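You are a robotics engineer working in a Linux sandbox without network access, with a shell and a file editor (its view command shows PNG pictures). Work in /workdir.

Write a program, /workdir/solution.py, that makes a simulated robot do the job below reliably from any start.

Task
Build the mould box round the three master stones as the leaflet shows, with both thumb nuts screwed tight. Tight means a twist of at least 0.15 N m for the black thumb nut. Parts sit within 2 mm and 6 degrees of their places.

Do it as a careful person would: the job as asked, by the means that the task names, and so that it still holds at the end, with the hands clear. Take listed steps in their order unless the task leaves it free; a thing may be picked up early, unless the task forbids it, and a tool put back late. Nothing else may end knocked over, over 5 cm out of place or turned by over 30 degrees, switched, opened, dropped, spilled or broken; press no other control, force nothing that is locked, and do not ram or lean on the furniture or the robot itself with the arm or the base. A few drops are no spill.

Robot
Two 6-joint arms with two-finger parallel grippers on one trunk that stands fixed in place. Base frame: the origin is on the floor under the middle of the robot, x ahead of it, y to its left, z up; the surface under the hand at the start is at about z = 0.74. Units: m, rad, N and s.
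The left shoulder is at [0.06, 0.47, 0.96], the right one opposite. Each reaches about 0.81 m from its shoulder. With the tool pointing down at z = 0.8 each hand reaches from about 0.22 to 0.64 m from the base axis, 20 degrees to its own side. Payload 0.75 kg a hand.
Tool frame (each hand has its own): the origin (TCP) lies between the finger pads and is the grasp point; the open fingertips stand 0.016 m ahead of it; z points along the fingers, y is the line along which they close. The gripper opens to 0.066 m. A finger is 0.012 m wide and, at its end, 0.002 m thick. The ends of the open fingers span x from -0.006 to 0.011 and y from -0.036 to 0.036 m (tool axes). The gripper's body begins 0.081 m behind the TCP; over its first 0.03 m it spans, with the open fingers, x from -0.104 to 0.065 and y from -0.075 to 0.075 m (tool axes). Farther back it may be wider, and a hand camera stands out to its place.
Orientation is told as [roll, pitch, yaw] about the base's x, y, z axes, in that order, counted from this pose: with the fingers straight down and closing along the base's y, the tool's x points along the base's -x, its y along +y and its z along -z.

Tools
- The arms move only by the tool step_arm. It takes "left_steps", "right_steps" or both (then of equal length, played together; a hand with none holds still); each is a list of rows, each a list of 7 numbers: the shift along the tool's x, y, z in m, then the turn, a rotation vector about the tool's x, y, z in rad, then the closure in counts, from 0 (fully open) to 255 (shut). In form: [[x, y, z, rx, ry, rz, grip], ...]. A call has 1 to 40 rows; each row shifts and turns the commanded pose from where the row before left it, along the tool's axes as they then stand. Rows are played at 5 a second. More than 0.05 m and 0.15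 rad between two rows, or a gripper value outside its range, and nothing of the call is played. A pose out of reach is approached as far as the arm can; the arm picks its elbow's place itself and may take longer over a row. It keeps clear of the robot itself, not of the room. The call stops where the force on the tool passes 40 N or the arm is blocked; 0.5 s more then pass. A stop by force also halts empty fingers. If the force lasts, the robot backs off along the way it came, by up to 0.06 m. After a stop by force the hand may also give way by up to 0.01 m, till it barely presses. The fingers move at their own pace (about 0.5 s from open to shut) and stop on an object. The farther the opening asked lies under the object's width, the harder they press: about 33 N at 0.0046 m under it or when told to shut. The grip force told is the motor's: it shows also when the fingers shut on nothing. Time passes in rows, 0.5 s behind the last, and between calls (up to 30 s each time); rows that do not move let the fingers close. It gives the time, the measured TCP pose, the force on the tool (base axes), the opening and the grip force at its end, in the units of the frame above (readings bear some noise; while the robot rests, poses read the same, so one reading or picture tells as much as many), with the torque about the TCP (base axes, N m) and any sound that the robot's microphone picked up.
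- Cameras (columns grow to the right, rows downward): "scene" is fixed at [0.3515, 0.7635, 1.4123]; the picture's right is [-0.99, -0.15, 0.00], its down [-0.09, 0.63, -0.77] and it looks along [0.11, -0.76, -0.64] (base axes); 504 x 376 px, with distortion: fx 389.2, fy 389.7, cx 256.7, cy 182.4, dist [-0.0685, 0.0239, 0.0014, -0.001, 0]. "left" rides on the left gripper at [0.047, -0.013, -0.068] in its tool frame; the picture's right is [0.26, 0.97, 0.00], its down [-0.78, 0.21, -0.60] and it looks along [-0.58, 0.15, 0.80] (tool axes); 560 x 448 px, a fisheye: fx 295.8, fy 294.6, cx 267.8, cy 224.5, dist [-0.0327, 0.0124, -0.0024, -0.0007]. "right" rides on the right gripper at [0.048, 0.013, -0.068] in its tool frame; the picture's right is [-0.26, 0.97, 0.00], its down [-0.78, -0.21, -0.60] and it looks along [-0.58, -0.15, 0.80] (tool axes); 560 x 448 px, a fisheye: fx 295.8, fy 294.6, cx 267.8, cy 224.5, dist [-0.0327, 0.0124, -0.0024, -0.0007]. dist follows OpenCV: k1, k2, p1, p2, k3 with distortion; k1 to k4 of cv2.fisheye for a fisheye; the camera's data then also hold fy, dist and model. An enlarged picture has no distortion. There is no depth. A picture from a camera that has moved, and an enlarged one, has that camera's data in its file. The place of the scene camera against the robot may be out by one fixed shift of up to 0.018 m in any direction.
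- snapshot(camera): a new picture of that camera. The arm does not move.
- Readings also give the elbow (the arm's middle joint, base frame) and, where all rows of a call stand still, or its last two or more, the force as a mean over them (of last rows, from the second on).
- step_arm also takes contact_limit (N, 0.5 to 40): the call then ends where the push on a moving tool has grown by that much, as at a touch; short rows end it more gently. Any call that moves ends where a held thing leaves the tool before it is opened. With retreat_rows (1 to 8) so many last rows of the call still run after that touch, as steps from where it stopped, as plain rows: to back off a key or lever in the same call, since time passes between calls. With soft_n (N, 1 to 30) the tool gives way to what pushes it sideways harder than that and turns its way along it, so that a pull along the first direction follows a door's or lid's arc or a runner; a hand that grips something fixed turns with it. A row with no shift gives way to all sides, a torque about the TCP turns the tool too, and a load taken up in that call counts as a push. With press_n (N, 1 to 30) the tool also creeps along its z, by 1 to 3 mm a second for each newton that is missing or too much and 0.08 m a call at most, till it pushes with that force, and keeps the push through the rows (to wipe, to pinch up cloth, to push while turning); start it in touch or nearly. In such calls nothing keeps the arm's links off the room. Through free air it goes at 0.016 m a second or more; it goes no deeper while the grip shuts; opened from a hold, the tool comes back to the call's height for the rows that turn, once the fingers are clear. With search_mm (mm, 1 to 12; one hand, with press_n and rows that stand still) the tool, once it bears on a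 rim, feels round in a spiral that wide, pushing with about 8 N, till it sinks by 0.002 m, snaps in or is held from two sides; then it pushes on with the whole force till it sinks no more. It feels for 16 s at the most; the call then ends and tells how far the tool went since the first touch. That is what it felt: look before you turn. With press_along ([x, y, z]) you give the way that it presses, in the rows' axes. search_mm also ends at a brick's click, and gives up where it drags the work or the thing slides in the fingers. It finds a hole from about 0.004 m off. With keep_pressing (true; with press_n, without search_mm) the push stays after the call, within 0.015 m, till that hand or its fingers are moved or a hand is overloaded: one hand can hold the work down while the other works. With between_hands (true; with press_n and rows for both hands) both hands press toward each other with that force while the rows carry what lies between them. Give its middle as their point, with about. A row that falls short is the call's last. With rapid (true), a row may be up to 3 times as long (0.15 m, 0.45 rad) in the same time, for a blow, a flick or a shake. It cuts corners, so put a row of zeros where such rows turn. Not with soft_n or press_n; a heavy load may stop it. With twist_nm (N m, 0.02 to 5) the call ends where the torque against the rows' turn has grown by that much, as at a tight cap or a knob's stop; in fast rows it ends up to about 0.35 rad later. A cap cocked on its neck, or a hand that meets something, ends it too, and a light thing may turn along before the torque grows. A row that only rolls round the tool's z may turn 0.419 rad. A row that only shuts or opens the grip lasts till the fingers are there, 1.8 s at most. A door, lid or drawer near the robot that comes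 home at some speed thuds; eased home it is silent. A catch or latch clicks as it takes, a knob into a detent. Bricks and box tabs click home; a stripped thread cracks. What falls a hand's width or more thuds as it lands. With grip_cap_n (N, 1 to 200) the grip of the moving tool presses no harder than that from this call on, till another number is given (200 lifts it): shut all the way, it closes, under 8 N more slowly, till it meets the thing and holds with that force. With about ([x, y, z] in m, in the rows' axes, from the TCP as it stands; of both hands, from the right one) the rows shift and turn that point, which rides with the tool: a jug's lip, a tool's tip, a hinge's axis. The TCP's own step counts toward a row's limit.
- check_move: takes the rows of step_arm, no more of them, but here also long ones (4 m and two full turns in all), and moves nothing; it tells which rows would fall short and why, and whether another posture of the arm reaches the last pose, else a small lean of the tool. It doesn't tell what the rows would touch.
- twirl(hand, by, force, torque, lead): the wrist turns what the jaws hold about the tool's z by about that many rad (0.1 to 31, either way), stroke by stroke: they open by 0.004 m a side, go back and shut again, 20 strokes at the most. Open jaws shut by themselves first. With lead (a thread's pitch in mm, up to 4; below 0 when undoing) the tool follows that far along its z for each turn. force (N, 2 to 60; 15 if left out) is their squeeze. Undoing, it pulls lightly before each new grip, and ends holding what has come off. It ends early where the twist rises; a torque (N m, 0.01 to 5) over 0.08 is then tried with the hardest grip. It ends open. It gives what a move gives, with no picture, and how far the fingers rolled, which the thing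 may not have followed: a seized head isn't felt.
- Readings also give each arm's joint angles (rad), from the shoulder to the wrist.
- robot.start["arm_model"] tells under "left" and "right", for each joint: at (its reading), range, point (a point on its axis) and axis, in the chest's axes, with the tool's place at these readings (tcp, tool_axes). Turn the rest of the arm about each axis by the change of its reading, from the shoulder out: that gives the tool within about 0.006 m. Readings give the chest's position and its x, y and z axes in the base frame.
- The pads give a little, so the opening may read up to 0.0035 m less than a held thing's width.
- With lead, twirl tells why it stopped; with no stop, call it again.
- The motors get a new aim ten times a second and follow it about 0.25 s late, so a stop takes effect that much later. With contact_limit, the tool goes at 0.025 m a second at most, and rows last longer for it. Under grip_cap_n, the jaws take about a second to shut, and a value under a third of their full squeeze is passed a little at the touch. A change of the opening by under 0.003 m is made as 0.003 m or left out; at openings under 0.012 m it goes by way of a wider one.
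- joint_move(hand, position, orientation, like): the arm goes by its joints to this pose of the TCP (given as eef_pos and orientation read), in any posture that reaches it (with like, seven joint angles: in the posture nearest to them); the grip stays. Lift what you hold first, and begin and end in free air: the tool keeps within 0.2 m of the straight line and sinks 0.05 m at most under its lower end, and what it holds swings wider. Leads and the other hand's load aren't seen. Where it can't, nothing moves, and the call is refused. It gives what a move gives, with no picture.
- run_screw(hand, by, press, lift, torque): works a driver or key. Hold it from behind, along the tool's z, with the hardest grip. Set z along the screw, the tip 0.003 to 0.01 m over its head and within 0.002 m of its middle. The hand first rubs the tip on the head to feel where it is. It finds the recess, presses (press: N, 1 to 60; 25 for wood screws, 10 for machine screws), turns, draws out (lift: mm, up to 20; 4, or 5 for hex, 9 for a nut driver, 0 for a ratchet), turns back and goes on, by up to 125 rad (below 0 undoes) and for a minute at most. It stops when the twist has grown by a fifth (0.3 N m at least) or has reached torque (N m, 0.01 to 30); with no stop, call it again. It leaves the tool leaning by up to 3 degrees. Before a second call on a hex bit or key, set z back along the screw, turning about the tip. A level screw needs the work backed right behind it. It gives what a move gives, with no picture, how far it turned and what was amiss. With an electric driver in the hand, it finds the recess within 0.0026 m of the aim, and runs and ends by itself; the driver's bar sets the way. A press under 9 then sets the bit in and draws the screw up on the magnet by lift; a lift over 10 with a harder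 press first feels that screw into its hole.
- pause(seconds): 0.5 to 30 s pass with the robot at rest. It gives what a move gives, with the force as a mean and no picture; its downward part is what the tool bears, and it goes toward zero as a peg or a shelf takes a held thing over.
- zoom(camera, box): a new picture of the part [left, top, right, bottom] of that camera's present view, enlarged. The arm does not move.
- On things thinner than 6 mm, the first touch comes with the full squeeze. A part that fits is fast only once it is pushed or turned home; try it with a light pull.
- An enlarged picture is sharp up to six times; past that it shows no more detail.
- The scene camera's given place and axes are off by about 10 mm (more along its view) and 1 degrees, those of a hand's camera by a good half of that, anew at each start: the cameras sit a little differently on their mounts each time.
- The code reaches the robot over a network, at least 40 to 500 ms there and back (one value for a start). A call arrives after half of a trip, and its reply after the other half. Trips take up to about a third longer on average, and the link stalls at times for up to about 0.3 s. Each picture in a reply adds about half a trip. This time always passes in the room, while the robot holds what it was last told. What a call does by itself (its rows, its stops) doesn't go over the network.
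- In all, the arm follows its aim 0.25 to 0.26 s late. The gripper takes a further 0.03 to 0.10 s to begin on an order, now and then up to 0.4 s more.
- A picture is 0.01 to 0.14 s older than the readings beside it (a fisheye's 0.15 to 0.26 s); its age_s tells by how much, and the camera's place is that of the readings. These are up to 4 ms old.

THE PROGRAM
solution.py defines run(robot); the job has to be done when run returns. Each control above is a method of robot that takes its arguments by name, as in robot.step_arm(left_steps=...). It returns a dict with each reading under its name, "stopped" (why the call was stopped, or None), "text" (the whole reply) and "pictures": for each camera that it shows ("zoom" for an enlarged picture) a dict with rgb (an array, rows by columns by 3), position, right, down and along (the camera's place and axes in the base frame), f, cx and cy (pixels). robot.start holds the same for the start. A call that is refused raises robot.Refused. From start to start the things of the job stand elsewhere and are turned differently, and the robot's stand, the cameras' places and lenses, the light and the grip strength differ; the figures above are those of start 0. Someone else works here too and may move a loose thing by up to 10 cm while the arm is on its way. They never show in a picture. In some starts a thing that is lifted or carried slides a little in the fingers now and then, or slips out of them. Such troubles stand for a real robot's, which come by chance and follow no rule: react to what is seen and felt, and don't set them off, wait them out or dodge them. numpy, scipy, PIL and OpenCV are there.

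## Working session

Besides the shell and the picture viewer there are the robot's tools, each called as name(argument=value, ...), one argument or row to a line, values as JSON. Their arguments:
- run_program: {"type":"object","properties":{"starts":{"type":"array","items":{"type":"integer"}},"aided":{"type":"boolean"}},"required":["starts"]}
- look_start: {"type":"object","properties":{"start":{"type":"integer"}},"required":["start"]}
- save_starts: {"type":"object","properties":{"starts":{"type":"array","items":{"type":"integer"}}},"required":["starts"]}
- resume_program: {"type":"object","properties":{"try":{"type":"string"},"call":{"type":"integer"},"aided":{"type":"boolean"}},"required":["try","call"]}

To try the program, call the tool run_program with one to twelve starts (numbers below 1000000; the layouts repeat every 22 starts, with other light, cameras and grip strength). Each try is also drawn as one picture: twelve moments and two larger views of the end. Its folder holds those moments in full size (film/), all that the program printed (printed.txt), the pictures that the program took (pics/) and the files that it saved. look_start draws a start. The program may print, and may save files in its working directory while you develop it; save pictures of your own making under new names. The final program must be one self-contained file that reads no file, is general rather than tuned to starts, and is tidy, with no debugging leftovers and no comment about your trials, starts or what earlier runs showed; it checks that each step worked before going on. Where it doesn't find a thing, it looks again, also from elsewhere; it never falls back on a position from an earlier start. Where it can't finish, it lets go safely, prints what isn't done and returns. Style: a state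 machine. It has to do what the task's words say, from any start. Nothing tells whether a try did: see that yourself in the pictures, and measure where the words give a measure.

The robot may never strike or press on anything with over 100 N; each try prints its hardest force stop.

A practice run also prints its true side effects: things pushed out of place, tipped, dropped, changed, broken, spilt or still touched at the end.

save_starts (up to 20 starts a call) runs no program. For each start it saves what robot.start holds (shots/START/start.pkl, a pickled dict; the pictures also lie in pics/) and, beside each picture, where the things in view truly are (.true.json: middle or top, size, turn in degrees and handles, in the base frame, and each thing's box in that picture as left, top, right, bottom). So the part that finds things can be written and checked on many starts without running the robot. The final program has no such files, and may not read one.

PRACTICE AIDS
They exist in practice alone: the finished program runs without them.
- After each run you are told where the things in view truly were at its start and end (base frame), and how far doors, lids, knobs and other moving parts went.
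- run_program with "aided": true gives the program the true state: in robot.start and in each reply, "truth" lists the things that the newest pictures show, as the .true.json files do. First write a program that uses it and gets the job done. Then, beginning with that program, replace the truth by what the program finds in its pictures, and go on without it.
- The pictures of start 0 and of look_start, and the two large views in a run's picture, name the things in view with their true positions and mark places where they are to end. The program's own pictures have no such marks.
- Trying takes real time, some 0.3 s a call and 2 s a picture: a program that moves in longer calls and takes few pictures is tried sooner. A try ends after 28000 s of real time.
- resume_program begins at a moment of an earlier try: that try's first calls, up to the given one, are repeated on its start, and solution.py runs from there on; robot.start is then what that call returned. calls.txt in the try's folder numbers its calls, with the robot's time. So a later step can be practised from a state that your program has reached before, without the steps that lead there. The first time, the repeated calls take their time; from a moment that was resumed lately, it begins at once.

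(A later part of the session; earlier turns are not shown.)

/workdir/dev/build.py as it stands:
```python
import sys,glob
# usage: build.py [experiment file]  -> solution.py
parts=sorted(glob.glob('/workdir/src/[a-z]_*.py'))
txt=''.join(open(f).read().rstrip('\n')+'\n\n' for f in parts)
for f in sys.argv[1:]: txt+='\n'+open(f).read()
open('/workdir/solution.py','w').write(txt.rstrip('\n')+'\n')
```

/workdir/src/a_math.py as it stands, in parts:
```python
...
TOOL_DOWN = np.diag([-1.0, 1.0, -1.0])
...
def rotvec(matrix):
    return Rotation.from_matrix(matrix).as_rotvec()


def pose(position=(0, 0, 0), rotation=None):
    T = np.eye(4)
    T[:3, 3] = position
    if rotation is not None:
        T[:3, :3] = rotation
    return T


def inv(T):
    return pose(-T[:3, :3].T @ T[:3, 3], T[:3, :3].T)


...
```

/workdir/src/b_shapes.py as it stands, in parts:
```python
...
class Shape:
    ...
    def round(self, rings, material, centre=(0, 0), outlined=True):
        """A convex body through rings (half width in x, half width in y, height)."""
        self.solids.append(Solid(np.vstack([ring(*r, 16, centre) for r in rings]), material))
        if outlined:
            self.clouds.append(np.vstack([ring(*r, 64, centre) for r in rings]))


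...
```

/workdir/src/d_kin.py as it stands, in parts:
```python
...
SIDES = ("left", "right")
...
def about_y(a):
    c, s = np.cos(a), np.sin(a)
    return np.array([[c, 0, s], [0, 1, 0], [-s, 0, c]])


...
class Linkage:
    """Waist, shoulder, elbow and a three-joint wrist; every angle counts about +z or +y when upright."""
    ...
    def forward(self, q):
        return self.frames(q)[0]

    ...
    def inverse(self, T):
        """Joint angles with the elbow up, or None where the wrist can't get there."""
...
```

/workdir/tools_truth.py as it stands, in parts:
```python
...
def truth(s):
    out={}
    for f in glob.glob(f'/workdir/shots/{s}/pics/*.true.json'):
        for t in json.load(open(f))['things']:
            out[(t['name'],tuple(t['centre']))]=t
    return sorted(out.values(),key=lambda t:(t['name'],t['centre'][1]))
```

View /workdir/start0/pics/000_scene.png

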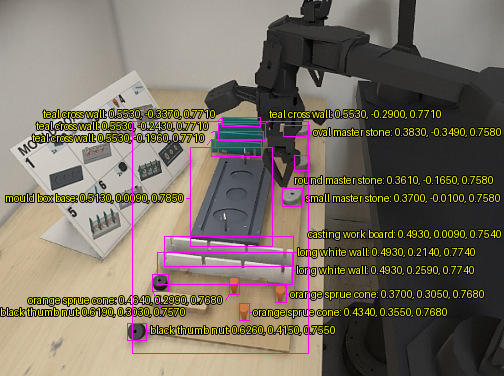

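```bash
cd /workdir; cat tools_truth.py; python3 -c "
import tools_truth as t
T=t.truth(0)
import json
print(json.dumps(T)[:2500])
"; cat dev/g2.py | head -60; cat dev/g5.py | head -70
```

```text
import json,glob
def truth(s):
    out={}
    for f in glob.glob(f'/workdir/shots/{s}/pics/*.true.json'):
        for t in json.load(open(f))['things']:
            out[(t['name'],tuple(t['centre']))]=t
    return sorted(out.values(),key=lambda t:(t['name'],t['centre'][1]))
[{"name": "black thumb nut", "centre": [0.619, 0.303, 0.757], "size": [0.03, 0.03, 0.016], "yaw": 88.0, "tilt": 0, "foot_top_z": [0.749, 0.765], "box": [237, 226, 257, 246]}, {"name": "black thumb nut", "centre": [0.626, 0.415, 0.755], "size": [0.03, 0.03, 0.016], "yaw": -162.0, "tilt": 33, "foot_top_z": [0.737, 0.772], "box": [302, 242, 322, 261]}, {"name": "casting work board", "centre": [0.493, 0.009, 0.754], "size": [0.8, 0.3, 0.028], "yaw": -90.0, "tilt": 0, "foot_top_z": [0.74, 0.768], "box": [-58, -49, 391, 253]}, {"name": "long white wall", "centre": [0.493, 0.214, 0.774], "size": [0.28, 0.006, 0.05], "yaw": 0.0, "tilt": 0, "foot_top_z": [0.749, 0.799], "box": [183, 43, 233, 249]}, {"name": "long white wall", "centre": [0.493, 0.259, 0.774], "size": [0.28, 0.006, 0.05], "yaw": 0.0, "tilt": 0, "foot_top_z": [0.749, 0.799], "box": [213, 53, 272, 255]}, {"name": "mould box base", "centre": [0.513, 0.009, 0.785], "size": [0.32, 0.16, 0.072], "yaw": -90.0, "tilt": 0, "foot_top_z": [0.749, 0.821], "box": [-25, 28, 189, 213]}, {"name": "orange sprue cone", "centre": [0.464, 0.299, 0.768], "size": [0.019, 0.019, 0.038], "yaw": -119.0, "tilt": 0, "foot_top_z": [0.749, 0.787], "box": [266, 140, 282, 161]}, {"name": "orange sprue cone", "centre": [0.37, 0.305, 0.768], "size": [0.019, 0.019, 0.038], "yaw": 78.0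, "tilt": 0, "foot_top_z": [0.749, 0.787], "box": [294, 71, 314, 90]}, {"name": "orange sprue cone", "centre": [0.434, 0.355, 0.768], "size": [0.019, 0.019, 0.038], "yaw": -52.0, "tilt": 0, "foot_top_z": [0.749, 0.787], "box": [317, 130, 334, 151]}, {"name": "oval master stone", "centre": [0.383, -0.349, 0.758], "size": [0.053, 0.083, 0.018], "yaw": -93.0, "tilt": 0, "foot_top_z": [0.749, 0.767]}, {"name": "round master stone", "centre": [0.361, -0.165, 0.758], "size": [0.054, 0.054, 0.018], "yaw": -24.0, "tilt": 0, "foot_top_z": [0.749, 0.767], "box": [-32, 5, 23, 73]}, {"name": "small master stone", "centre": [0.37, -0.01, 0.758], "size": [0.042, 0.064, 0.018], "yaw": -32.0, "tilt": 0, "foot_top_z": [0.749, 0.767], "box": [34, 9, 96, 72]}, {"name": "teal cross wall", "centre": [0.553, -0.337, 0.771], "size": [0.15, 0.006, 0.045], "yaw": 0.0, "tilt": 0, "foot_top_z": [0.749, 0.794], "box": [-56, 144, -41, 180]}, {"name": "teal cross wall", "centre": [0.553, -0.29, 0.771], "size": [0.15, 0.006, 0.045], "yaw": 0.0, "tilt": 0, "foot_top_z": [0.749, 0.794], "box": [-57, 93, -18, 186]}, {"name": "teal cross wall", "centre": [0.553, -0.243, 0.771], "size": [0
exec(open('/workdir/dev/load.py').read())
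D=pickle.load(open('/workdir/dev/g1.pkl','rb'))
G=dict(H=16,gx=57,gw=7.5,gl=141,ry=83,ry2=83,a1=42.5,b1=27.5,a2=28,a3=33,b3=22,sy=138,sr=3,hx=80,hy=160)
def base_shape(G):
    g={k:v*MM for k,v in G.items()}
    s=Shape(); s.block([-g['hx'],-g['hy'],-g['H']],[g['hx'],g['hy'],0],SLATE)
    for sg in(1,-1):
        x0,x1=sg*g['gx']-g['gw']/2,sg*g['gx']+g['gw']/2; l=g['gl']
        s.line([[x0,-l,0],[x1,-l,0],[x1,l,0],[x0,l,0]],True,1)
        s.round([(g['sr'],g['sr'],0),(g['sr'],g['sr'],0.072-g['H'])],UNKNOWN,(0,sg*g['sy']),False)
    for a,b,y in((g['a1'],g['b1'],g['ry']),(g['a2'],g['a2'],0),(g['a3'],g['b3'],-g['ry2'])):
        s.line(ring(a,b,0,96,(0,y)),True,1)
    return s
def fingermask(v):
    lum=cv2.GaussianBlur(v.rgb.mean(2),(0,0),1)
    d=cv2.morphologyEx((lum<np.percentile(lum,80)*0.42).astype(np.uint8),cv2.MORPH_OPEN,np.ones((13,13)))
    return cv2.dilate(d,np.ones((15,15)))>0
if __name__=='__main__':
    S=base_shape(G); ims=[]
    for o in D:
        v=View(o['pic'],pose(o['t']+[0,0,0.765],o['R'])); v.blind|=fingermask(v)
        t0=time.time()
        th=[Thing(S,pose([0,0,0.765]))]; eye=v.cam[:3,3].copy()
        f=fit_edges(v,th,[],[],eye,spread(5,1.5))
        v.cam=inv(nudged(pose(eye),f.twist)@pose(-eye))@v.cam
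        o['cam']=v.cam
        print('%.2f'%(time.time()-t0),f.count,'%.2f'%f.score,f.twist*[1e3,1e3,1e3,57,57,57])
        ims.append(draw(v,f.edges,f.support))
    pickle.dump(D,open('/workdir/dev/g2.pkl','wb'))
    tile(ims[::5][:9],3)
from g2 import *
exec(open('/workdir/dev/ba.py').read())
G.update(H=15,gx=56.2,gw=7.3,gl=140.7,ry=82,ry2=82,a1=42.8,b1=27.5,a2=28.1,a3=33.3,b3=22.3,
  n1=41,n2=123,nw=7.2,nd=22.3,cn=56,cw=7.2,cd=23,ly1=205,ly2=250,lx=-20,cx=40,cy1=-205,cy2=-252,cy3=-299,cy4=-346,bx=-20,bz=9,
  rl=85,rc=36,rw=8,rh=12,rg=3.7,rt=5,sh=57,th=3.01,lh=50,ch=45)
def wall(L,Ht,notches,w,d,mat,up,th):
    s=Shape(); ch=1*MM; sg=1 if up else -1
    prof=[(-L,-Ht),(L,-Ht),(L,Ht)]; cuts=[-L]
    for n in sorted(notches)[::-1]:
        prof+=[(n+w/2,Ht),(n+w/2,Ht-d),(n-w/2,Ht-d),(n-w/2,Ht)]
    prof+=[(-L,Ht)]
    for y in(-th,th): s.line([[x,y,z*sg] for x,z in prof],True)
    for x,z in prof: s.line([[x,-th,z*sg],[x,th,z*sg]])
    for n in sorted(notches): cuts+=[n-w/2,n+w/2]
    cuts+=[L]
    s.box([-L,-th,-Ht*sg],[L,th,(Ht-d)*sg],mat)
    for a,b in zip(cuts[::2],cuts[1::2]): s.box([a,-th,(Ht-d-MM)*sg],[b,th,Ht*sg],mat)
    return s
def build(G):
    g={k:v*MM for k,v in G.items()}; T0=pose([0,0,0.764]); H=g['H']
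    b=base_shape(G); b.solids=b.solids[:1]
    for sg in(1,-1):
        b.round([(g['sr'],g['sr'],0),(g['sr'],g['sr'],g['sh']-MM),(g['sr']-MM,g['sr']-MM,g['sh'])],BLACK,(0,sg*g['sy']))
    th=[Thing(b,T0)]
    lw=wall(.14,g['lh']/2,[-g['n2'],-g['n1'],g['n1'],g['n2']],g['nw'],g['nd'],WHITE,True,g['th'])
    cw=wall(.075,g['ch']/2,[-g['cn'],g['cn']],g['cw'],g['cd'],TEAL,False,g['th'])
    th+=[Thing(lw,T0@pose([g['lx'],g[k],g['lh']/2-H])) for k in('ly1','ly2')]
    th+=[Thing(cw,T0@pose([g['cx'],g[k],g['ch']/2-H])) for k in('cy1','cy2','cy3','cy4')]
    bd=Shape(); bd.block([g['bx']-.15,-.4,-H-g['bz']],[g['bx']+.15,.4,-H],WOOD)
    for x0,r,ks in((g['lx'],g['rl'],('ly1','ly2')),(g['cx'],g['rc'],('cy1','cy2','cy3','cy4'))):
        for k in ks:
            for sx in(1,-1):
                for sy in(1,-1):
                    ys=sorted([g[k]+sy*g['rg'],g[k]+sy*(g['rg']+g['rt'])])
                    bd.block([x0+sx*r-g['rw'],ys[0],-H],[x0+sx*r+g['rw'],ys[1],g['rh']-H],WOOD)
    th.append(Thing(bd,T0))
    return th,[]
if __name__=='__main__':
    D=pickle.load(open('/workdir/dev/g3.pkl','rb'))
    for o in D:
        o['v']=View(o['pic'],shifted(o['cam'],-Z*MM)); o['v'].blind=o['vb']; o['z']=View(o['zoom'],shifted(o['zcam'],-Z*MM)); o['z'].blind=o['zb']
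    free=['H','gx','gw','gl','ry','ry2','a1','b1','a2','a3','b3','n1','n2','nw','nd','cn','cw','cd','ly1','ly2','lx','cx','cy1','cy2','cy3','cy4','bx','rl','rc','rw','rh','sy','sr','th','lh','ch']
    G1=ba([o['v'] for o in D],build,G,free,6)
    for o in D: o['z'].cam=o['v'].cam
    G2=ba([o['z'] for o in D],build,G1,free,5)
    for o in D: o['cam']=o['v'].cam;o['zcam']=o['z'].cam;o['info']=o['v'].info
    d=np.array([between(o['cam'],o['zcam']) for o in D])*[1e3,1e3,1e3,57,57,57]; print(np.median(d,0),np.median(np.abs(d),0))
    tile([draw(o[k],o[k].edges,o[k].support) for o in D[3::17] for k in 'vz'],3)
    for o in D: del o['v'],o['z']
    pickle.dump((D,G2),open('/workdir/dev/g5.pkl','wb'))
```

```bash
cd /workdir; cat > dev/lay.py <<'E'
import sys; sys.path.insert(0,'/workdir')
import tools_truth as t, numpy as np, cv2
ims=[]
for s in range(20):
    T=t.truth(s)+[x for x in t.truth(s+22)]
    seen={}
    for x in T: seen[(x['name'],tuple(np.round(x['centre'],2)))]=x
    b=[x for x in seen.values() if 'base' in x['name']][0]['centre']
    im=np.full((330,520,3),255,np.uint8)
    def P(x,y): return (int(260-y*480),int(330-(x-0.12)*480))
    def poly(c,a,bb,yaw,col,el=False):
        R=np.array([[np.cos(yaw),-np.sin(yaw)],[np.sin(yaw),np.cos(yaw)]])
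        if el: p=np.array([[a/2*np.cos(k),bb/2*np.sin(k)] for k in np.linspace(0,6.28,24)])
        else: p=np.array([[a,bb],[-a,bb],[-a,-bb],[a,-bb]])/2
        p=p@R.T+c[:2]; cv2.polylines(im,[np.array([P(*q) for q in p])],True,col,1,cv2.LINE_AA)
    for sg in(1,-1): cv2.circle(im,P(0.06,sg*.47),int(.585*480),(200,200,200),1)
    for x in seen.values():
        n=x['name']; c=np.array(x['centre'])
        col=(255,120,0) if 'cone' in n else (0,0,0) if 'nut' in n else (0,150,150) if 'teal' in n else (120,120,120) if 'stone' in n else (0,0,255)
        poly(c,x['size'][0],x['size'][1],np.radians(x['yaw']),col,'cone' in n or 'nut' in n or 'stone' in n)
        if x['tilt']>3: cv2.putText(im,str(x['tilt']),P(c[0],c[1]-.015),0,.35,(255,0,0),1)
        if 'cone' in n and c[2]>0.769: cv2.putText(im,'H',P(c[0],c[1]-.015),0,.35,(0,150,0),1)
    cv2.putText(im,f'{s} {b[0]:.3f} {b[1]:.3f}',(4,320),0,.5,(0,0,0),1)
    ims.append(im)
out=np.vstack([np.hstack(ims[i*4:i*4+4]) for i in range(5)])
cv2.imwrite('/workdir/pics/m1.png',out[...,::-1])
E
python3 dev/lay.py
```

```text
(no output)
```

View /workdir/pics/m1.png

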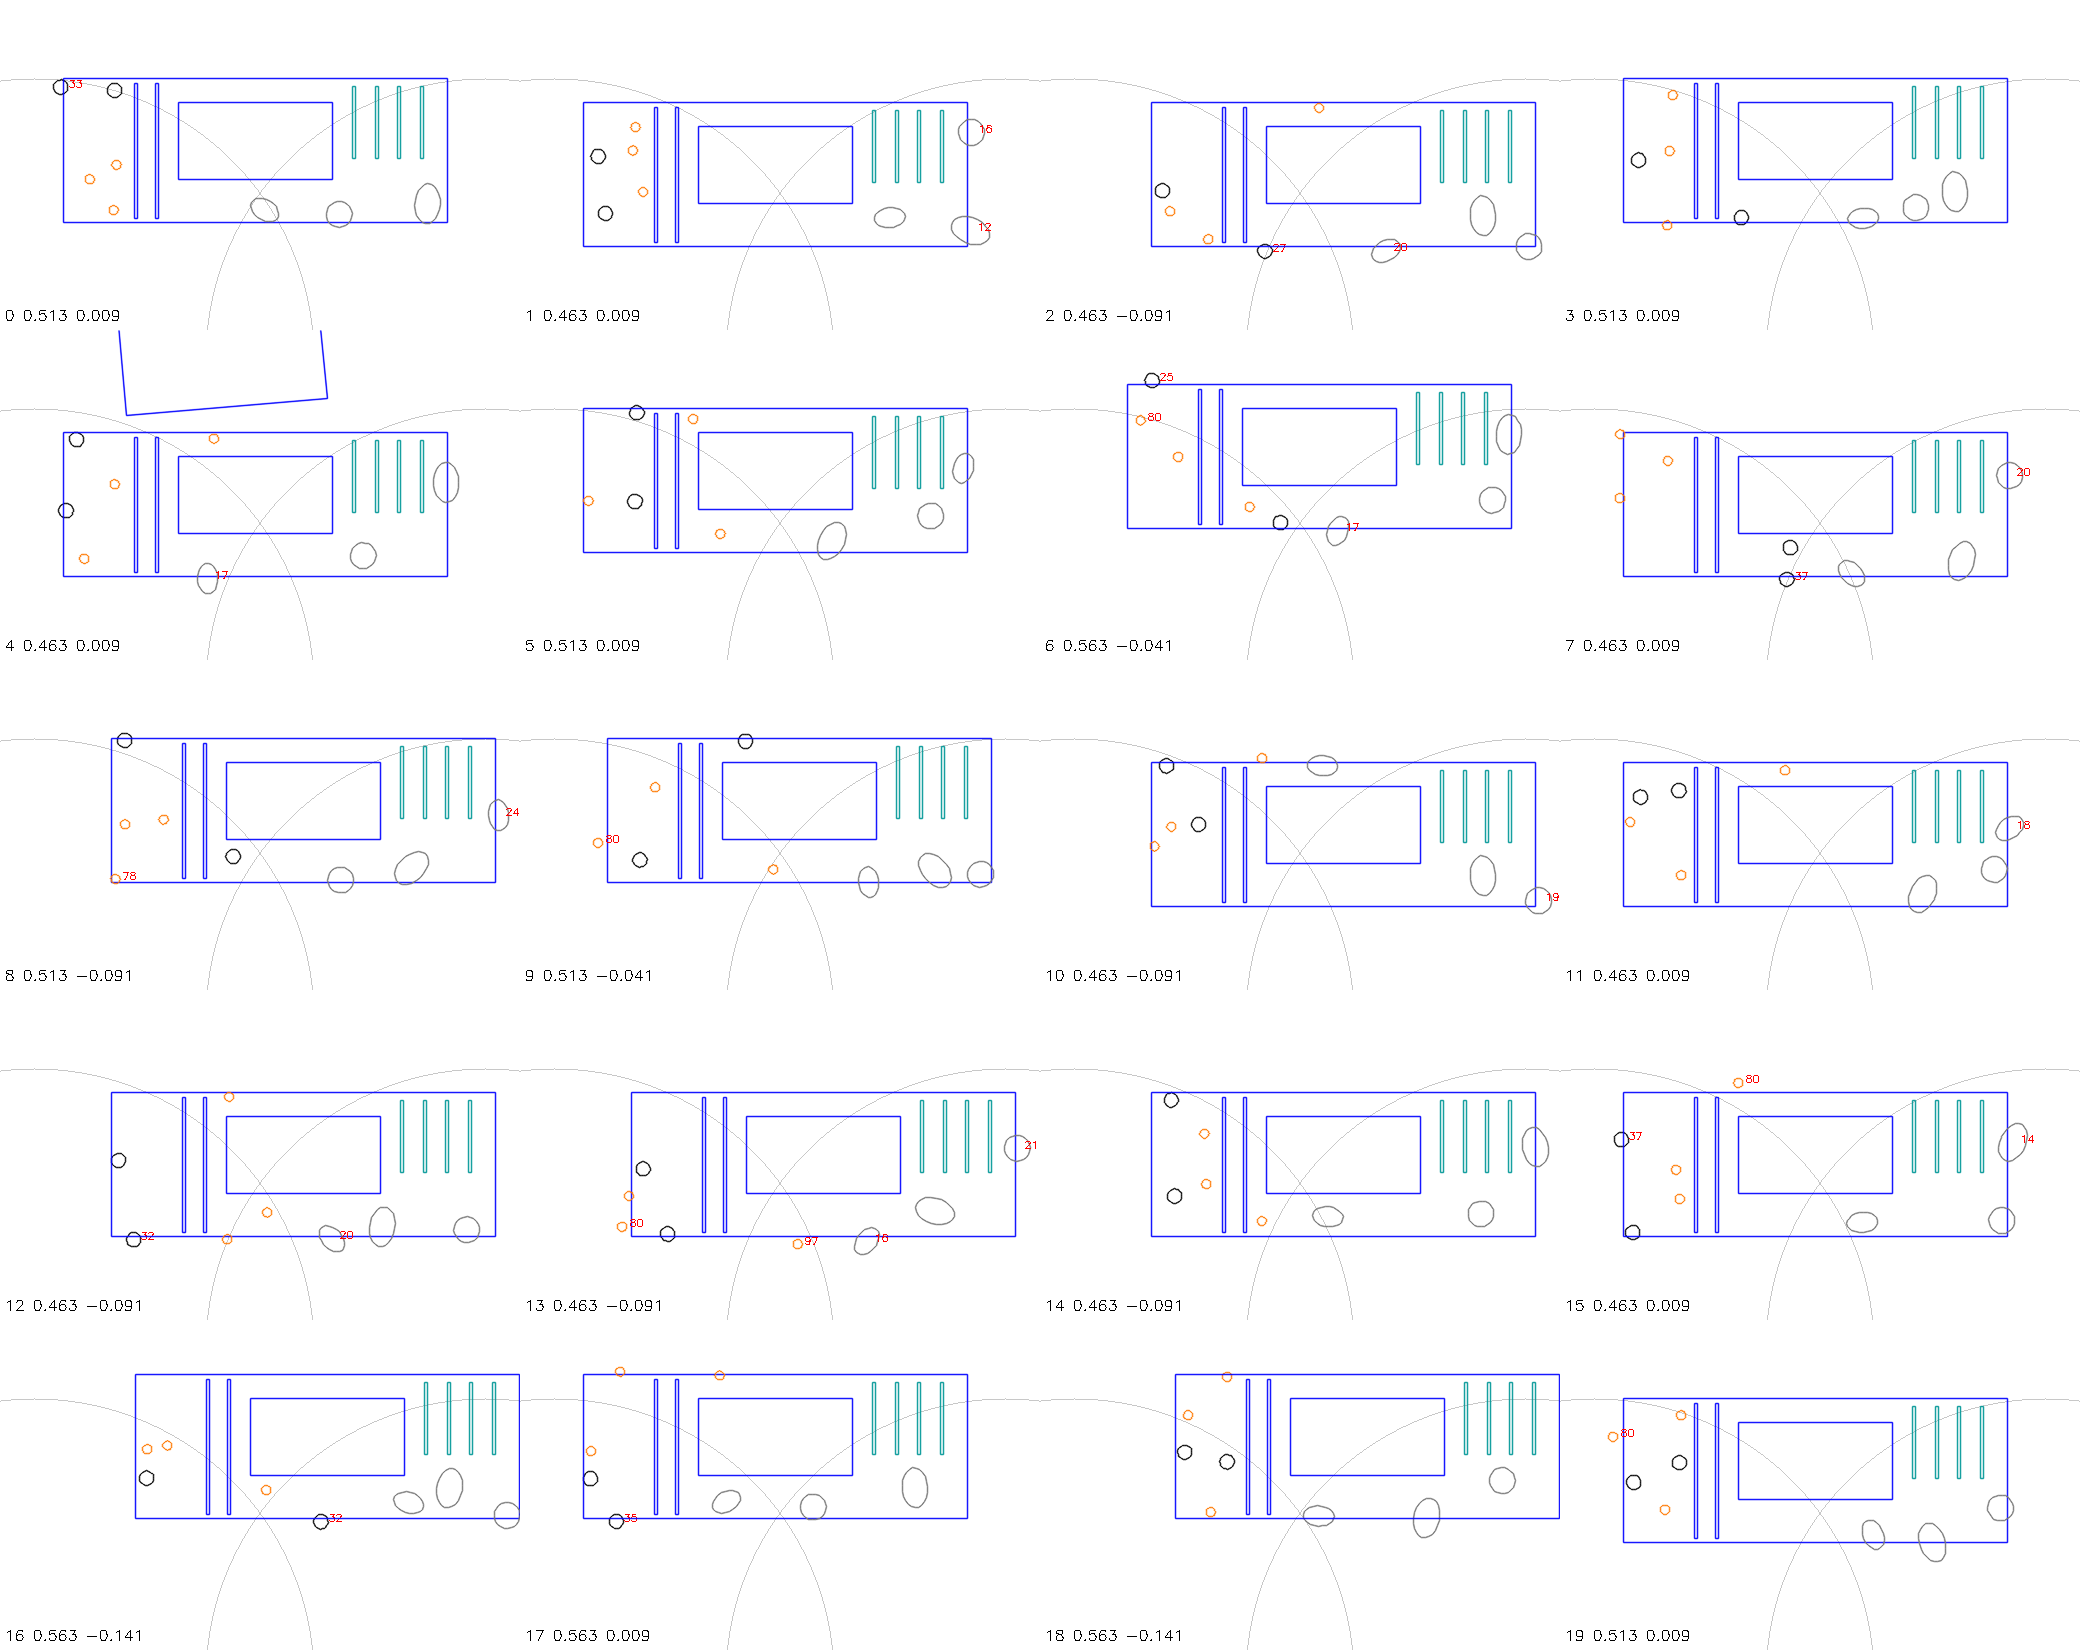

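```bash
cd /workdir; cat dev/f2.py; sed -n '/^def run/,$p' solution.py | head -70; head -c 1500 runs/010_start4/calls.txt; ls -la --time-style=full-iso runs/010_start*/printed.txt runs/010_start*/log.pkl
```

```text
exec(open('/workdir/dev/load.py').read())
am,log=pickle.load(open(f'/workdir/runs/010_start4/log.pkl','rb')); s='left'
K=Linkage({'arm_model':am,'chest position':[0,0,.96]},s)
Q=np.array([np.array(r[s+'_joint angles'])[USED_JOINTS]*K.signs for c,r in log]); QP=np.array([K.inverse(read_pose(r,s)) for c,r in log]); C=np.array([c[s] for c,r in log])
for k in range(0,44):
    c0=C[k//11*11]
    print(k%11,((C[k]-c0)*1e3).round().astype(int),((Q[k]-C[k])*1e3).round(1),((QP[k]-C[k])*1e3).round(1))
def run(robot):
    log=[]; rng=np.random.default_rng(0)
    K={s:Linkage(robot.start,s) for s in SIDES}; cmd={}
    for s,sg in zip(SIDES,(1,-1)):
        r=robot.joint_move(hand=s,position=[0.38,0.25*sg,0.98],orientation=[0,0,0]); cmd[s]=pose([0.38,0.25*sg,0.98],TOOL_DOWN)
    qc={s:K[s].inverse(cmd[s]) for s in SIDES}
    def go(q,n,hold):
        kw={}
        for s in SIDES:
            rows=[]
            for i in range(1,n+1):
                T=K[s].forward(qc[s]+(q[s]-qc[s])*i/n); d=inv(cmd[s])@T; cmd[s]=T
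                rows.append([*map(float,d[:3,3]),*map(float,rotvec(d[:3,:3])),0])
            kw[s+'_steps']=rows+[[0,0,0,0,0,0,0]]*hold; qc[s]=q[s].copy()
        r=robot.step_arm(**kw); log.append((dict(qc),{k:v for k,v in r.items() if k!='text'}))
        if r['stopped']: print(r['stopped'])
    for k in range(10):
        q={}
        for s,sg in zip(SIDES,(1,-1)):
            while True:
                T=pose([rng.uniform(.3,.58),sg*rng.uniform(.16,.45),rng.uniform(.93,.96)],rot([rng.uniform(-.4,.4),-rng.uniform(0,.6),0])@about_z(rng.uniform(-1,1))@TOOL_DOWN)
                q[s]=K[s].inverse(T)
                if q[s] is not None and q[s][2]>0.35 and q[s][4]>0.5:break
        go(q,25,2)
        for sign in (1,-1):
            d=np.array([.02,.04,.03,.03,.03,.03])*sign*rng.choice([-1,1],6) if sign==1 else -d
            go({s:q[s]+d for s in SIDES},2,0)
            go(qc,1,0); go(qc,1,0)
            go({s:q[s]+d*1.1 for s in SIDES},1,0)
            go({s:q[s]+d*1.2 for s in SIDES},1,2)
    pickle.dump((robot.start['arm_model'],log),open('log.pkl','wb'))
1 1.3 s joint_move
2 2.8 s joint_move
3 9.2 s step_arm
4 10.6 s step_arm
5 11.6 s step_arm
6 12.6 s step_arm
7 13.7 s step_arm
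8 15.1 s step_arm
9 16.3 s step_arm
10 17.4 s step_arm
11 18.5 s step_arm
12 19.8 s step_arm
13 21.2 s step_arm
14 27.5 s step_arm
15 28.7 s step_arm
16 29.8 s step_arm
17 30.9 s step_arm
18 31.9 s step_arm
19 33.4 s step_arm
20 34.6 s step_arm
21 35.6 s step_arm
22 36.7 s step_arm
23 37.7 s step_arm
24 39.2 s step_arm
25 45.4 s step_arm
26 46.8 s step_arm
27 47.8 s step_arm
28 48.9 s step_arm
29 50.0 s step_arm
30 51.5 s step_arm
31 52.8 s step_arm
32 53.8 s step_arm
33 54.9 s step_arm
34 55.9 s step_arm
35 57.6 s step_arm
36 63.8 s step_arm
37 65.0 s step_arm
38 66.2 s step_arm
39 67.2 s step_arm
40 68.4 s step_arm
41 69.9 s step_arm
42 71.3 s step_arm
43 72.3 s step_arm
44 73.4 s step_arm
45 74.5 s step_arm
46 76.0 s step_arm
47 82.4 s step_arm
48 83.6 s step_arm
49 84.6 s step_arm
50 85.7 s step_arm
51 86.7 s step_arm
52 88.2 s step_arm
53 89.4 s step_arm
54 90.5 s step_arm
55 91.5 s step_arm
56 92.5 s step_arm
57 94.0 s step_arm
58 100.2 s step_arm
59 101.5 s step_arm
60 102.5 s step_arm
61 103.5 s step_arm
62 104.6 s step_arm
63 106.1 s step_arm
64 107.3 s step_arm
65 108.4 s step_arm
66 109.6 s step_arm
67 110.7 s step_arm
68 112.3 s step_arm
69 118.6 s step_arm
70 119.9 s step_arm
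71 120.9 s step_arm
72 122.1 s step_arm
73 123.2 s step_arm
74 124.6 s step_arm
75 125.9 s step_arm
76 126.9 s step_arm
77 128.0 s step_arm
78 129.1 s step_arm
79 13-rw-r--r-- 1 agent agent 403868 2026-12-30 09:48:49.245834364 +0000 runs/010_start1/log.pkl
-rw-r--r-- 1 agent agent      0 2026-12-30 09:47:01.535951607 +0000 runs/010_start1/printed.txt
-rw-r--r-- 1 agent agent 403860 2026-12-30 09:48:48.170343818 +0000 runs/010_start4/log.pkl
-rw-r--r-- 1 agent agent      0 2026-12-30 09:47:01.451931919 +0000 runs/010_start4/printed.txt
-rw-r--r-- 1 agent agent 405491 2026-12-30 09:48:36.667769254 +0000 runs/010_start7/log.pkl
-rw-r--r-- 1 agent agent      0 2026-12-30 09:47:01.264888280 +0000 runs/010_start7/printed.txt
```

```bash
cd /workdir; python3 dev/f2.py
```

```text
0 [0 0 0 0 0 0] [-0.1 17.7  4.4 -1.6  0.  -1.7] [ 0.5 17.2  5.5 -1.8 -2.1 -1.7]
1 [-20 -40 -30 -30 -30 -30] [-0.1 38.7 13.4 -0.6  7.   0.3] [ 0.4 38.6 14.   0.2  5.3 -1. ]
2 [-20 -40 -30 -30 -30 -30] [-0.1 38.7 12.4 -0.6  7.  -2.7] [ 0.7 38.5 12.4 -0.8  5.1 -2.6]
3 [-20 -40 -30 -30 -30 -30] [-0.1 38.7 12.4 -0.6  7.  -2.7] [ 0.5 38.6 10.4 -1.7  6.7 -1.3]
4 [-22 -44 -33 -33 -33 -33] [ 0.9 40.7 13.4  2.4  1.   0.3] [ 1.  40.2 13.7  3.8 -0.1 -2.2]
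5 [-24 -48 -36 -36 -36 -36] [-1.1 39.7 14.4  5.4  4.  -5.7] [-2.4 38.9 14.4  6.6  2.9 -8.3]
6 [20 40 30 30 30 30] [ -3.1   7.7  -0.6  -3.6 -11.   -6.7] [ -2.4   6.4  -0.6  -3.7 -12.8  -8. ]
7 [20 40 30 30 30 30] [ -3.1   7.7   2.4   0.4 -11.   -6.7] [ -2.5   6.5   3.3   0.6 -12.1  -7.8]
8 [20 40 30 30 30 30] [ -3.1   7.7   4.4   0.4 -11.   -6.7] [ -2.4   6.7   4.2   1.4 -12.2  -8.3]
9 [22 44 33 33 33 33] [ -2.1   5.7   3.4   0.4 -12.   -2.7] [ -1.1   5.8   2.1   0.1 -12.3  -3.2]
10 [24 48 36 36 36 36] [-2.1  4.7  0.4 -0.6 -7.  -5.7] [-2.2  4.5  0.8  0.7 -7.2 -8. ]
0 [0 0 0 0 0 0] [ 3.1 28.2  1.7 -1.2 -3.4  0.5] [ 1.6 27.6  1.1  0.2 -3.6 -0.2]
1 [ 20  40  30  30 -30 -30] [-1.9 -3.8 -1.3 -6.2  1.6  4.5] [-2.  -3.5 -0.4 -3.6  2.3  1.4]
2 [ 20  40  30  30 -30 -30] [-1.9 -3.8  0.7 -4.2  1.6  4.5] [-1.5 -2.5  0.3 -3.6  2.5  1.6]
3 [ 20  40  30  30 -30 -30] [-1.9 -3.8  2.7 -4.2  1.6  4.5] [-2.2 -3.1  2.  -3.4  1.6  0.5]
4 [ 22  44  33  33 -33 -33] [-1.9 -7.8 -0.3 -7.2  1.6  7.5] [-0.7 -6.9  0.6 -8.5  0.2  6.5]
5 [ 24  48  36  36 -36 -36] [-1.9 -6.8 -1.3 -3.2  2.6  6.5] [-3.5 -6.5 -0.7 -1.4  2.9  3.6]
6 [-20 -40 -30 -30  30  30] [ 7.1 24.2 17.7  0.8  0.6  5.5] [ 6.7 24.5 16.2  1.1  1.1  4.1]
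7 [-20 -40 -30 -30  30  30] [ 3.1 22.2 15.7 -0.2  2.6  5.5] [ 4.6 24.1 13.2 -1.4  3.6  4.6]
8 [-20 -40 -30 -30  30  30] [ 3.1 22.2 13.7 -0.2  2.6  5.5] [ 4.6 22.8 13.2 -1.5  2.9  4.8]
9 [-22 -44 -33 -33  33  33] [ 4.1 24.2 14.7 -3.2  1.6  2.5] [ 3.9 24.8 14.  -1.8  2.6  0.2]
10 [-24 -48 -36 -36  36  36] [-2.9 23.2 16.7 -0.2 -1.4 -3.5] [-2.9 24.2 16.   1.4 -1.2 -5.7]
0 [0 0 0 0 0 0] [-1.8 -5.9 13.3  7.4 11.  -2.7] [-0.8 -5.6 14.4  5.5  9.8 -3.4]
1 [-20 -40 -30  30 -30  30] [ 1.2 30.1 10.3  3.4 11.  -3.7] [ 0.2 30.4 10.2  4.  10.1 -4.8]
2 [-20 -40 -30  30 -30  30] [-2.8 27.1 10.3  6.4  6.  -4.7] [-2.6 26.9 10.1  6.4  5.5 -5.1]
3 [-20 -40 -30  30 -30  30] [-2.8 27.1 10.3  6.4  4.  -4.7] [-2.5 26.  10.6  5.4  4.  -4.5]
4 [-22 -44 -33  33 -33  33] [-0.8 31.1 12.3  0.4  5.   2.3] [-2.2 30.5 12.2  3.2  6.2 -1.5]
5 [-24 -48 -36  36 -36  36] [-1.8 30.1 15.3  7.4  8.  -7.7] [-0.1 28.7 14.7  6.6  7.2 -7. ]
6 [ 20  40  30 -30  30 -30] [  1.2 -10.9   6.3   5.4  -3.    9.3] [  1.  -11.1   6.6   8.   -5.9   7.1]
7 [ 20  40  30 -30  30 -30] [ 1.2 -9.9  8.3  5.4 -3.   7.3] [  1.7 -11.2  10.2   7.   -6.3   5.9]
8 [ 20  40  30 -30  30 -30] [ 3.2 -7.9 10.3  2.4 -3.   7.3] [ 1.3 -7.4 10.8  3.  -5.8  4.5]
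9 [ 22  44  33 -33  33 -33] [ 1.2 -6.9  7.3  5.4 -1.   7.3] [ 1.6 -7.2  6.8  4.9 -2.6  5.6]
10 [ 24  48  36 -36  36 -36] [ 6.2 -3.9  7.3 -0.6  6.  10.3] [ 5.8 -3.5  6.4 -1.9  5.5  8.6]
0 [0 0 0 0 0 0] [-0.5 27.1  2.7  3.8 -4.4 -2.4] [-0.4 27.1  2.3  3.  -4.2 -2.6]
1 [ 20  40  30 -30  30  30] [-4.5 -1.9 -4.3  7.8 -1.4 -4.4] [-3.5 -3.  -4.1  6.5 -2.6 -3.5]
2 [ 20  40  30 -30  30  30] [-3.5 -1.9 -4.3  5.8 -0.4 -4.4] [-3.  -1.3 -4.2  6.8 -0.2 -3.5]
3 [ 20  40  30 -30  30  30] [-3.5 -1.9 -2.3  5.8 -0.4 -4.4] [-3.2 -1.1 -3.3  6.9  0.6 -3.8]
4 [ 22  44  33 -33  33  33] [-3.5 -2.9 -2.3  5.8 -1.4 -0.4] [-2.6 -2.8 -1.5  5.1 -3.7 -1.5]
5 [ 24  48  36 -36  36  36] [-0.5 -4.9  1.7  1.8 -2.4  3.6] [-1.1 -5.6  2.2  2.8 -3.2  3.4]
6 [-20 -40 -30  30 -30 -30] [ 5.5 24.1 13.7 -6.2 12.6  8.6] [ 6.1 23.6 14.6 -6.5 10.   8.3]
7 [-20 -40 -30  30 -30 -30] [ 3.5 22.1 10.7 -1.2 11.6  1.6] [ 2.8 22.9 10.6 -0.5 11.  -0.3]
8 [-20 -40 -30  30 -30 -30] [ 2.5 22.1 10.7 -1.2 11.6  1.6] [ 2.5 22.   9.9 -0.4 10.5 -0.6]
9 [-22 -44 -33  33 -33 -33] [ 4.5 24.1 11.7 -4.2 12.6  4.6] [ 4.5 23.8 12.  -3.4 10.7  2.6]
10 [-24 -48 -36  36 -36 -36] [-0.5 25.1 10.7  2.8  8.6 -2.4] [-0.  23.6 12.8  1.7  7.4 -2.7]
```

```bash
cd /workdir; cat > dev/x1.py <<'E'
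import pickle
def run(robot):
    log=[]; rng=np.random.default_rng(0)
    K={s:Linkage(robot.start,s) for s in SIDES}; cmd={}
    for s,sg in zip(SIDES,(1,-1)):
        r=robot.joint_move(hand=s,position=[0.48,0.2*sg,0.95],orientation=[0,-0.3,0]); cmd[s]=pose([0.48,0.2*sg,0.95],about_y(-0.3)@TOOL_DOWN)
    qc={s:K[s].inverse(cmd[s]) for s in SIDES}
    def go(q,n,hold,tag,sides=SIDES):
        kw={}
        for s in sides:
            rows=[]
            for i in range(1,n+1):
                T=K[s].forward(qc[s]+(q[s]-qc[s])*i/n); d=inv(cmd[s])@T; cmd[s]=T
                rows.append([*map(float,d[:3,3]),*map(float,rotvec(d[:3,:3])),0])
            kw[s+'_steps']=rows+[[0,0,0,0,0,0,0]]*hold; qc[s]=q[s].copy()
        r=robot.step_arm(**kw); log.append((tag,dict(qc),r))
    for i in range(6): log.append(('pause',dict(qc),robot.pause(seconds=0.5)))
    for n in (1,2,5):
        for i in range(6): go(qc,0,n,f'hold{n}')
    for i in range(6): log.append(('pause',dict(qc),robot.pause(seconds=2)))
    for j in (0,1,2):
        for i in range(14): go({s:qc[s]+np.eye(6)[j]*(0.001 if j==0 else 0.003) for s in SIDES},1,0,f'ramp{j}')
    for i in range(8): go({s:qc[s]+np.eye(6)[0]*0.002 for s in SIDES},1,0,'leftonly',['left'])
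    pickle.dump((robot.start['arm_model'],log),open('log.pkl','wb'))
E
python3 dev/build.py dev/x1.py
```

```text
(no output)
```

run_program(
  starts=[4],
)

```text
start 4: the program ran to its end; ended at 108 s after 82 calls; force stops 0; side effects: none; picture: runs/011_start4/film.png
truly, at the start (base frame, m): oval master stone middle [0.49, -0.388, 0.758], turned -89.0 degrees; orange sprue cone middle [0.581, 0.096, 0.768], turned 63.0 degrees; round master stone middle [0.337, -0.215, 0.758], turned 164.0 degrees; orange sprue cone middle [0.486, 0.303, 0.768], turned -4.0 degrees; small master stone middle [0.29, 0.109, 0.758], turned -86.0 degrees; orange sprue cone middle [0.331, 0.366, 0.768], turned 65.0 degrees; long white wall middle [0.443, 0.214, 0.774], turned 0.0 degrees; long white wall middle [0.443, 0.259, 0.774], turned 0.0 degrees; teal cross wall middle [0.503, -0.196, 0.771], turned 0.0 degrees; teal cross wall middle [0.503, -0.243, 0.771], turned 0.0 degrees; teal cross wall middle [0.503, -0.29, 0.771], turned 0.0 degrees; teal cross wall middle [0.503, -0.337, 0.771], turned 0.0 degrees; black thumb nut middle [0.579, 0.382, 0.757], turned 52.0 degrees; black thumb nut middle [0.431, 0.404, 0.757], turned -155.0 degrees; mould box base middle [0.463, 0.009, 0.785], turned -90.0 degrees; casting work board middle [0.443, 0.009, 0.754], turned -90.0 degrees
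truly, at the end (base frame, m): oval master stone middle [0.49, -0.388, 0.758], turned -89.0 degrees; orange sprue cone middle [0.581, 0.096, 0.768], turned 63.0 degrees; round master stone middle [0.337, -0.215, 0.758], turned 164.0 degrees; orange sprue cone middle [0.486, 0.303, 0.768], turned -4.0 degrees; small master stone middle [0.29, 0.109, 0.758], turned -86.0 degrees; orange sprue cone middle [0.331, 0.366, 0.768], turned 65.0 degrees; long white wall middle [0.443, 0.214, 0.774], turned 0.0 degrees; long white wall middle [0.443, 0.259, 0.774], turned 0.0 degrees; teal cross wall middle [0.503, -0.196, 0.771], turned 0.0 degrees; teal cross wall middle [0.503, -0.243, 0.771], turned 0.0 degrees; teal cross wall middle [0.503, -0.29, 0.771], turned 0.0 degrees; teal cross wall middle [0.503, -0.337, 0.771], turned 0.0 degrees; black thumb nut middle [0.579, 0.382, 0.757], turned 52.0 degrees; black thumb nut middle [0.431, 0.404, 0.757], turned -155.0 degrees; mould box base middle [0.463, 0.009, 0.785], turned -90.0 degrees; casting work board middle [0.443, 0.009, 0.754], turned -90.0 degrees
```

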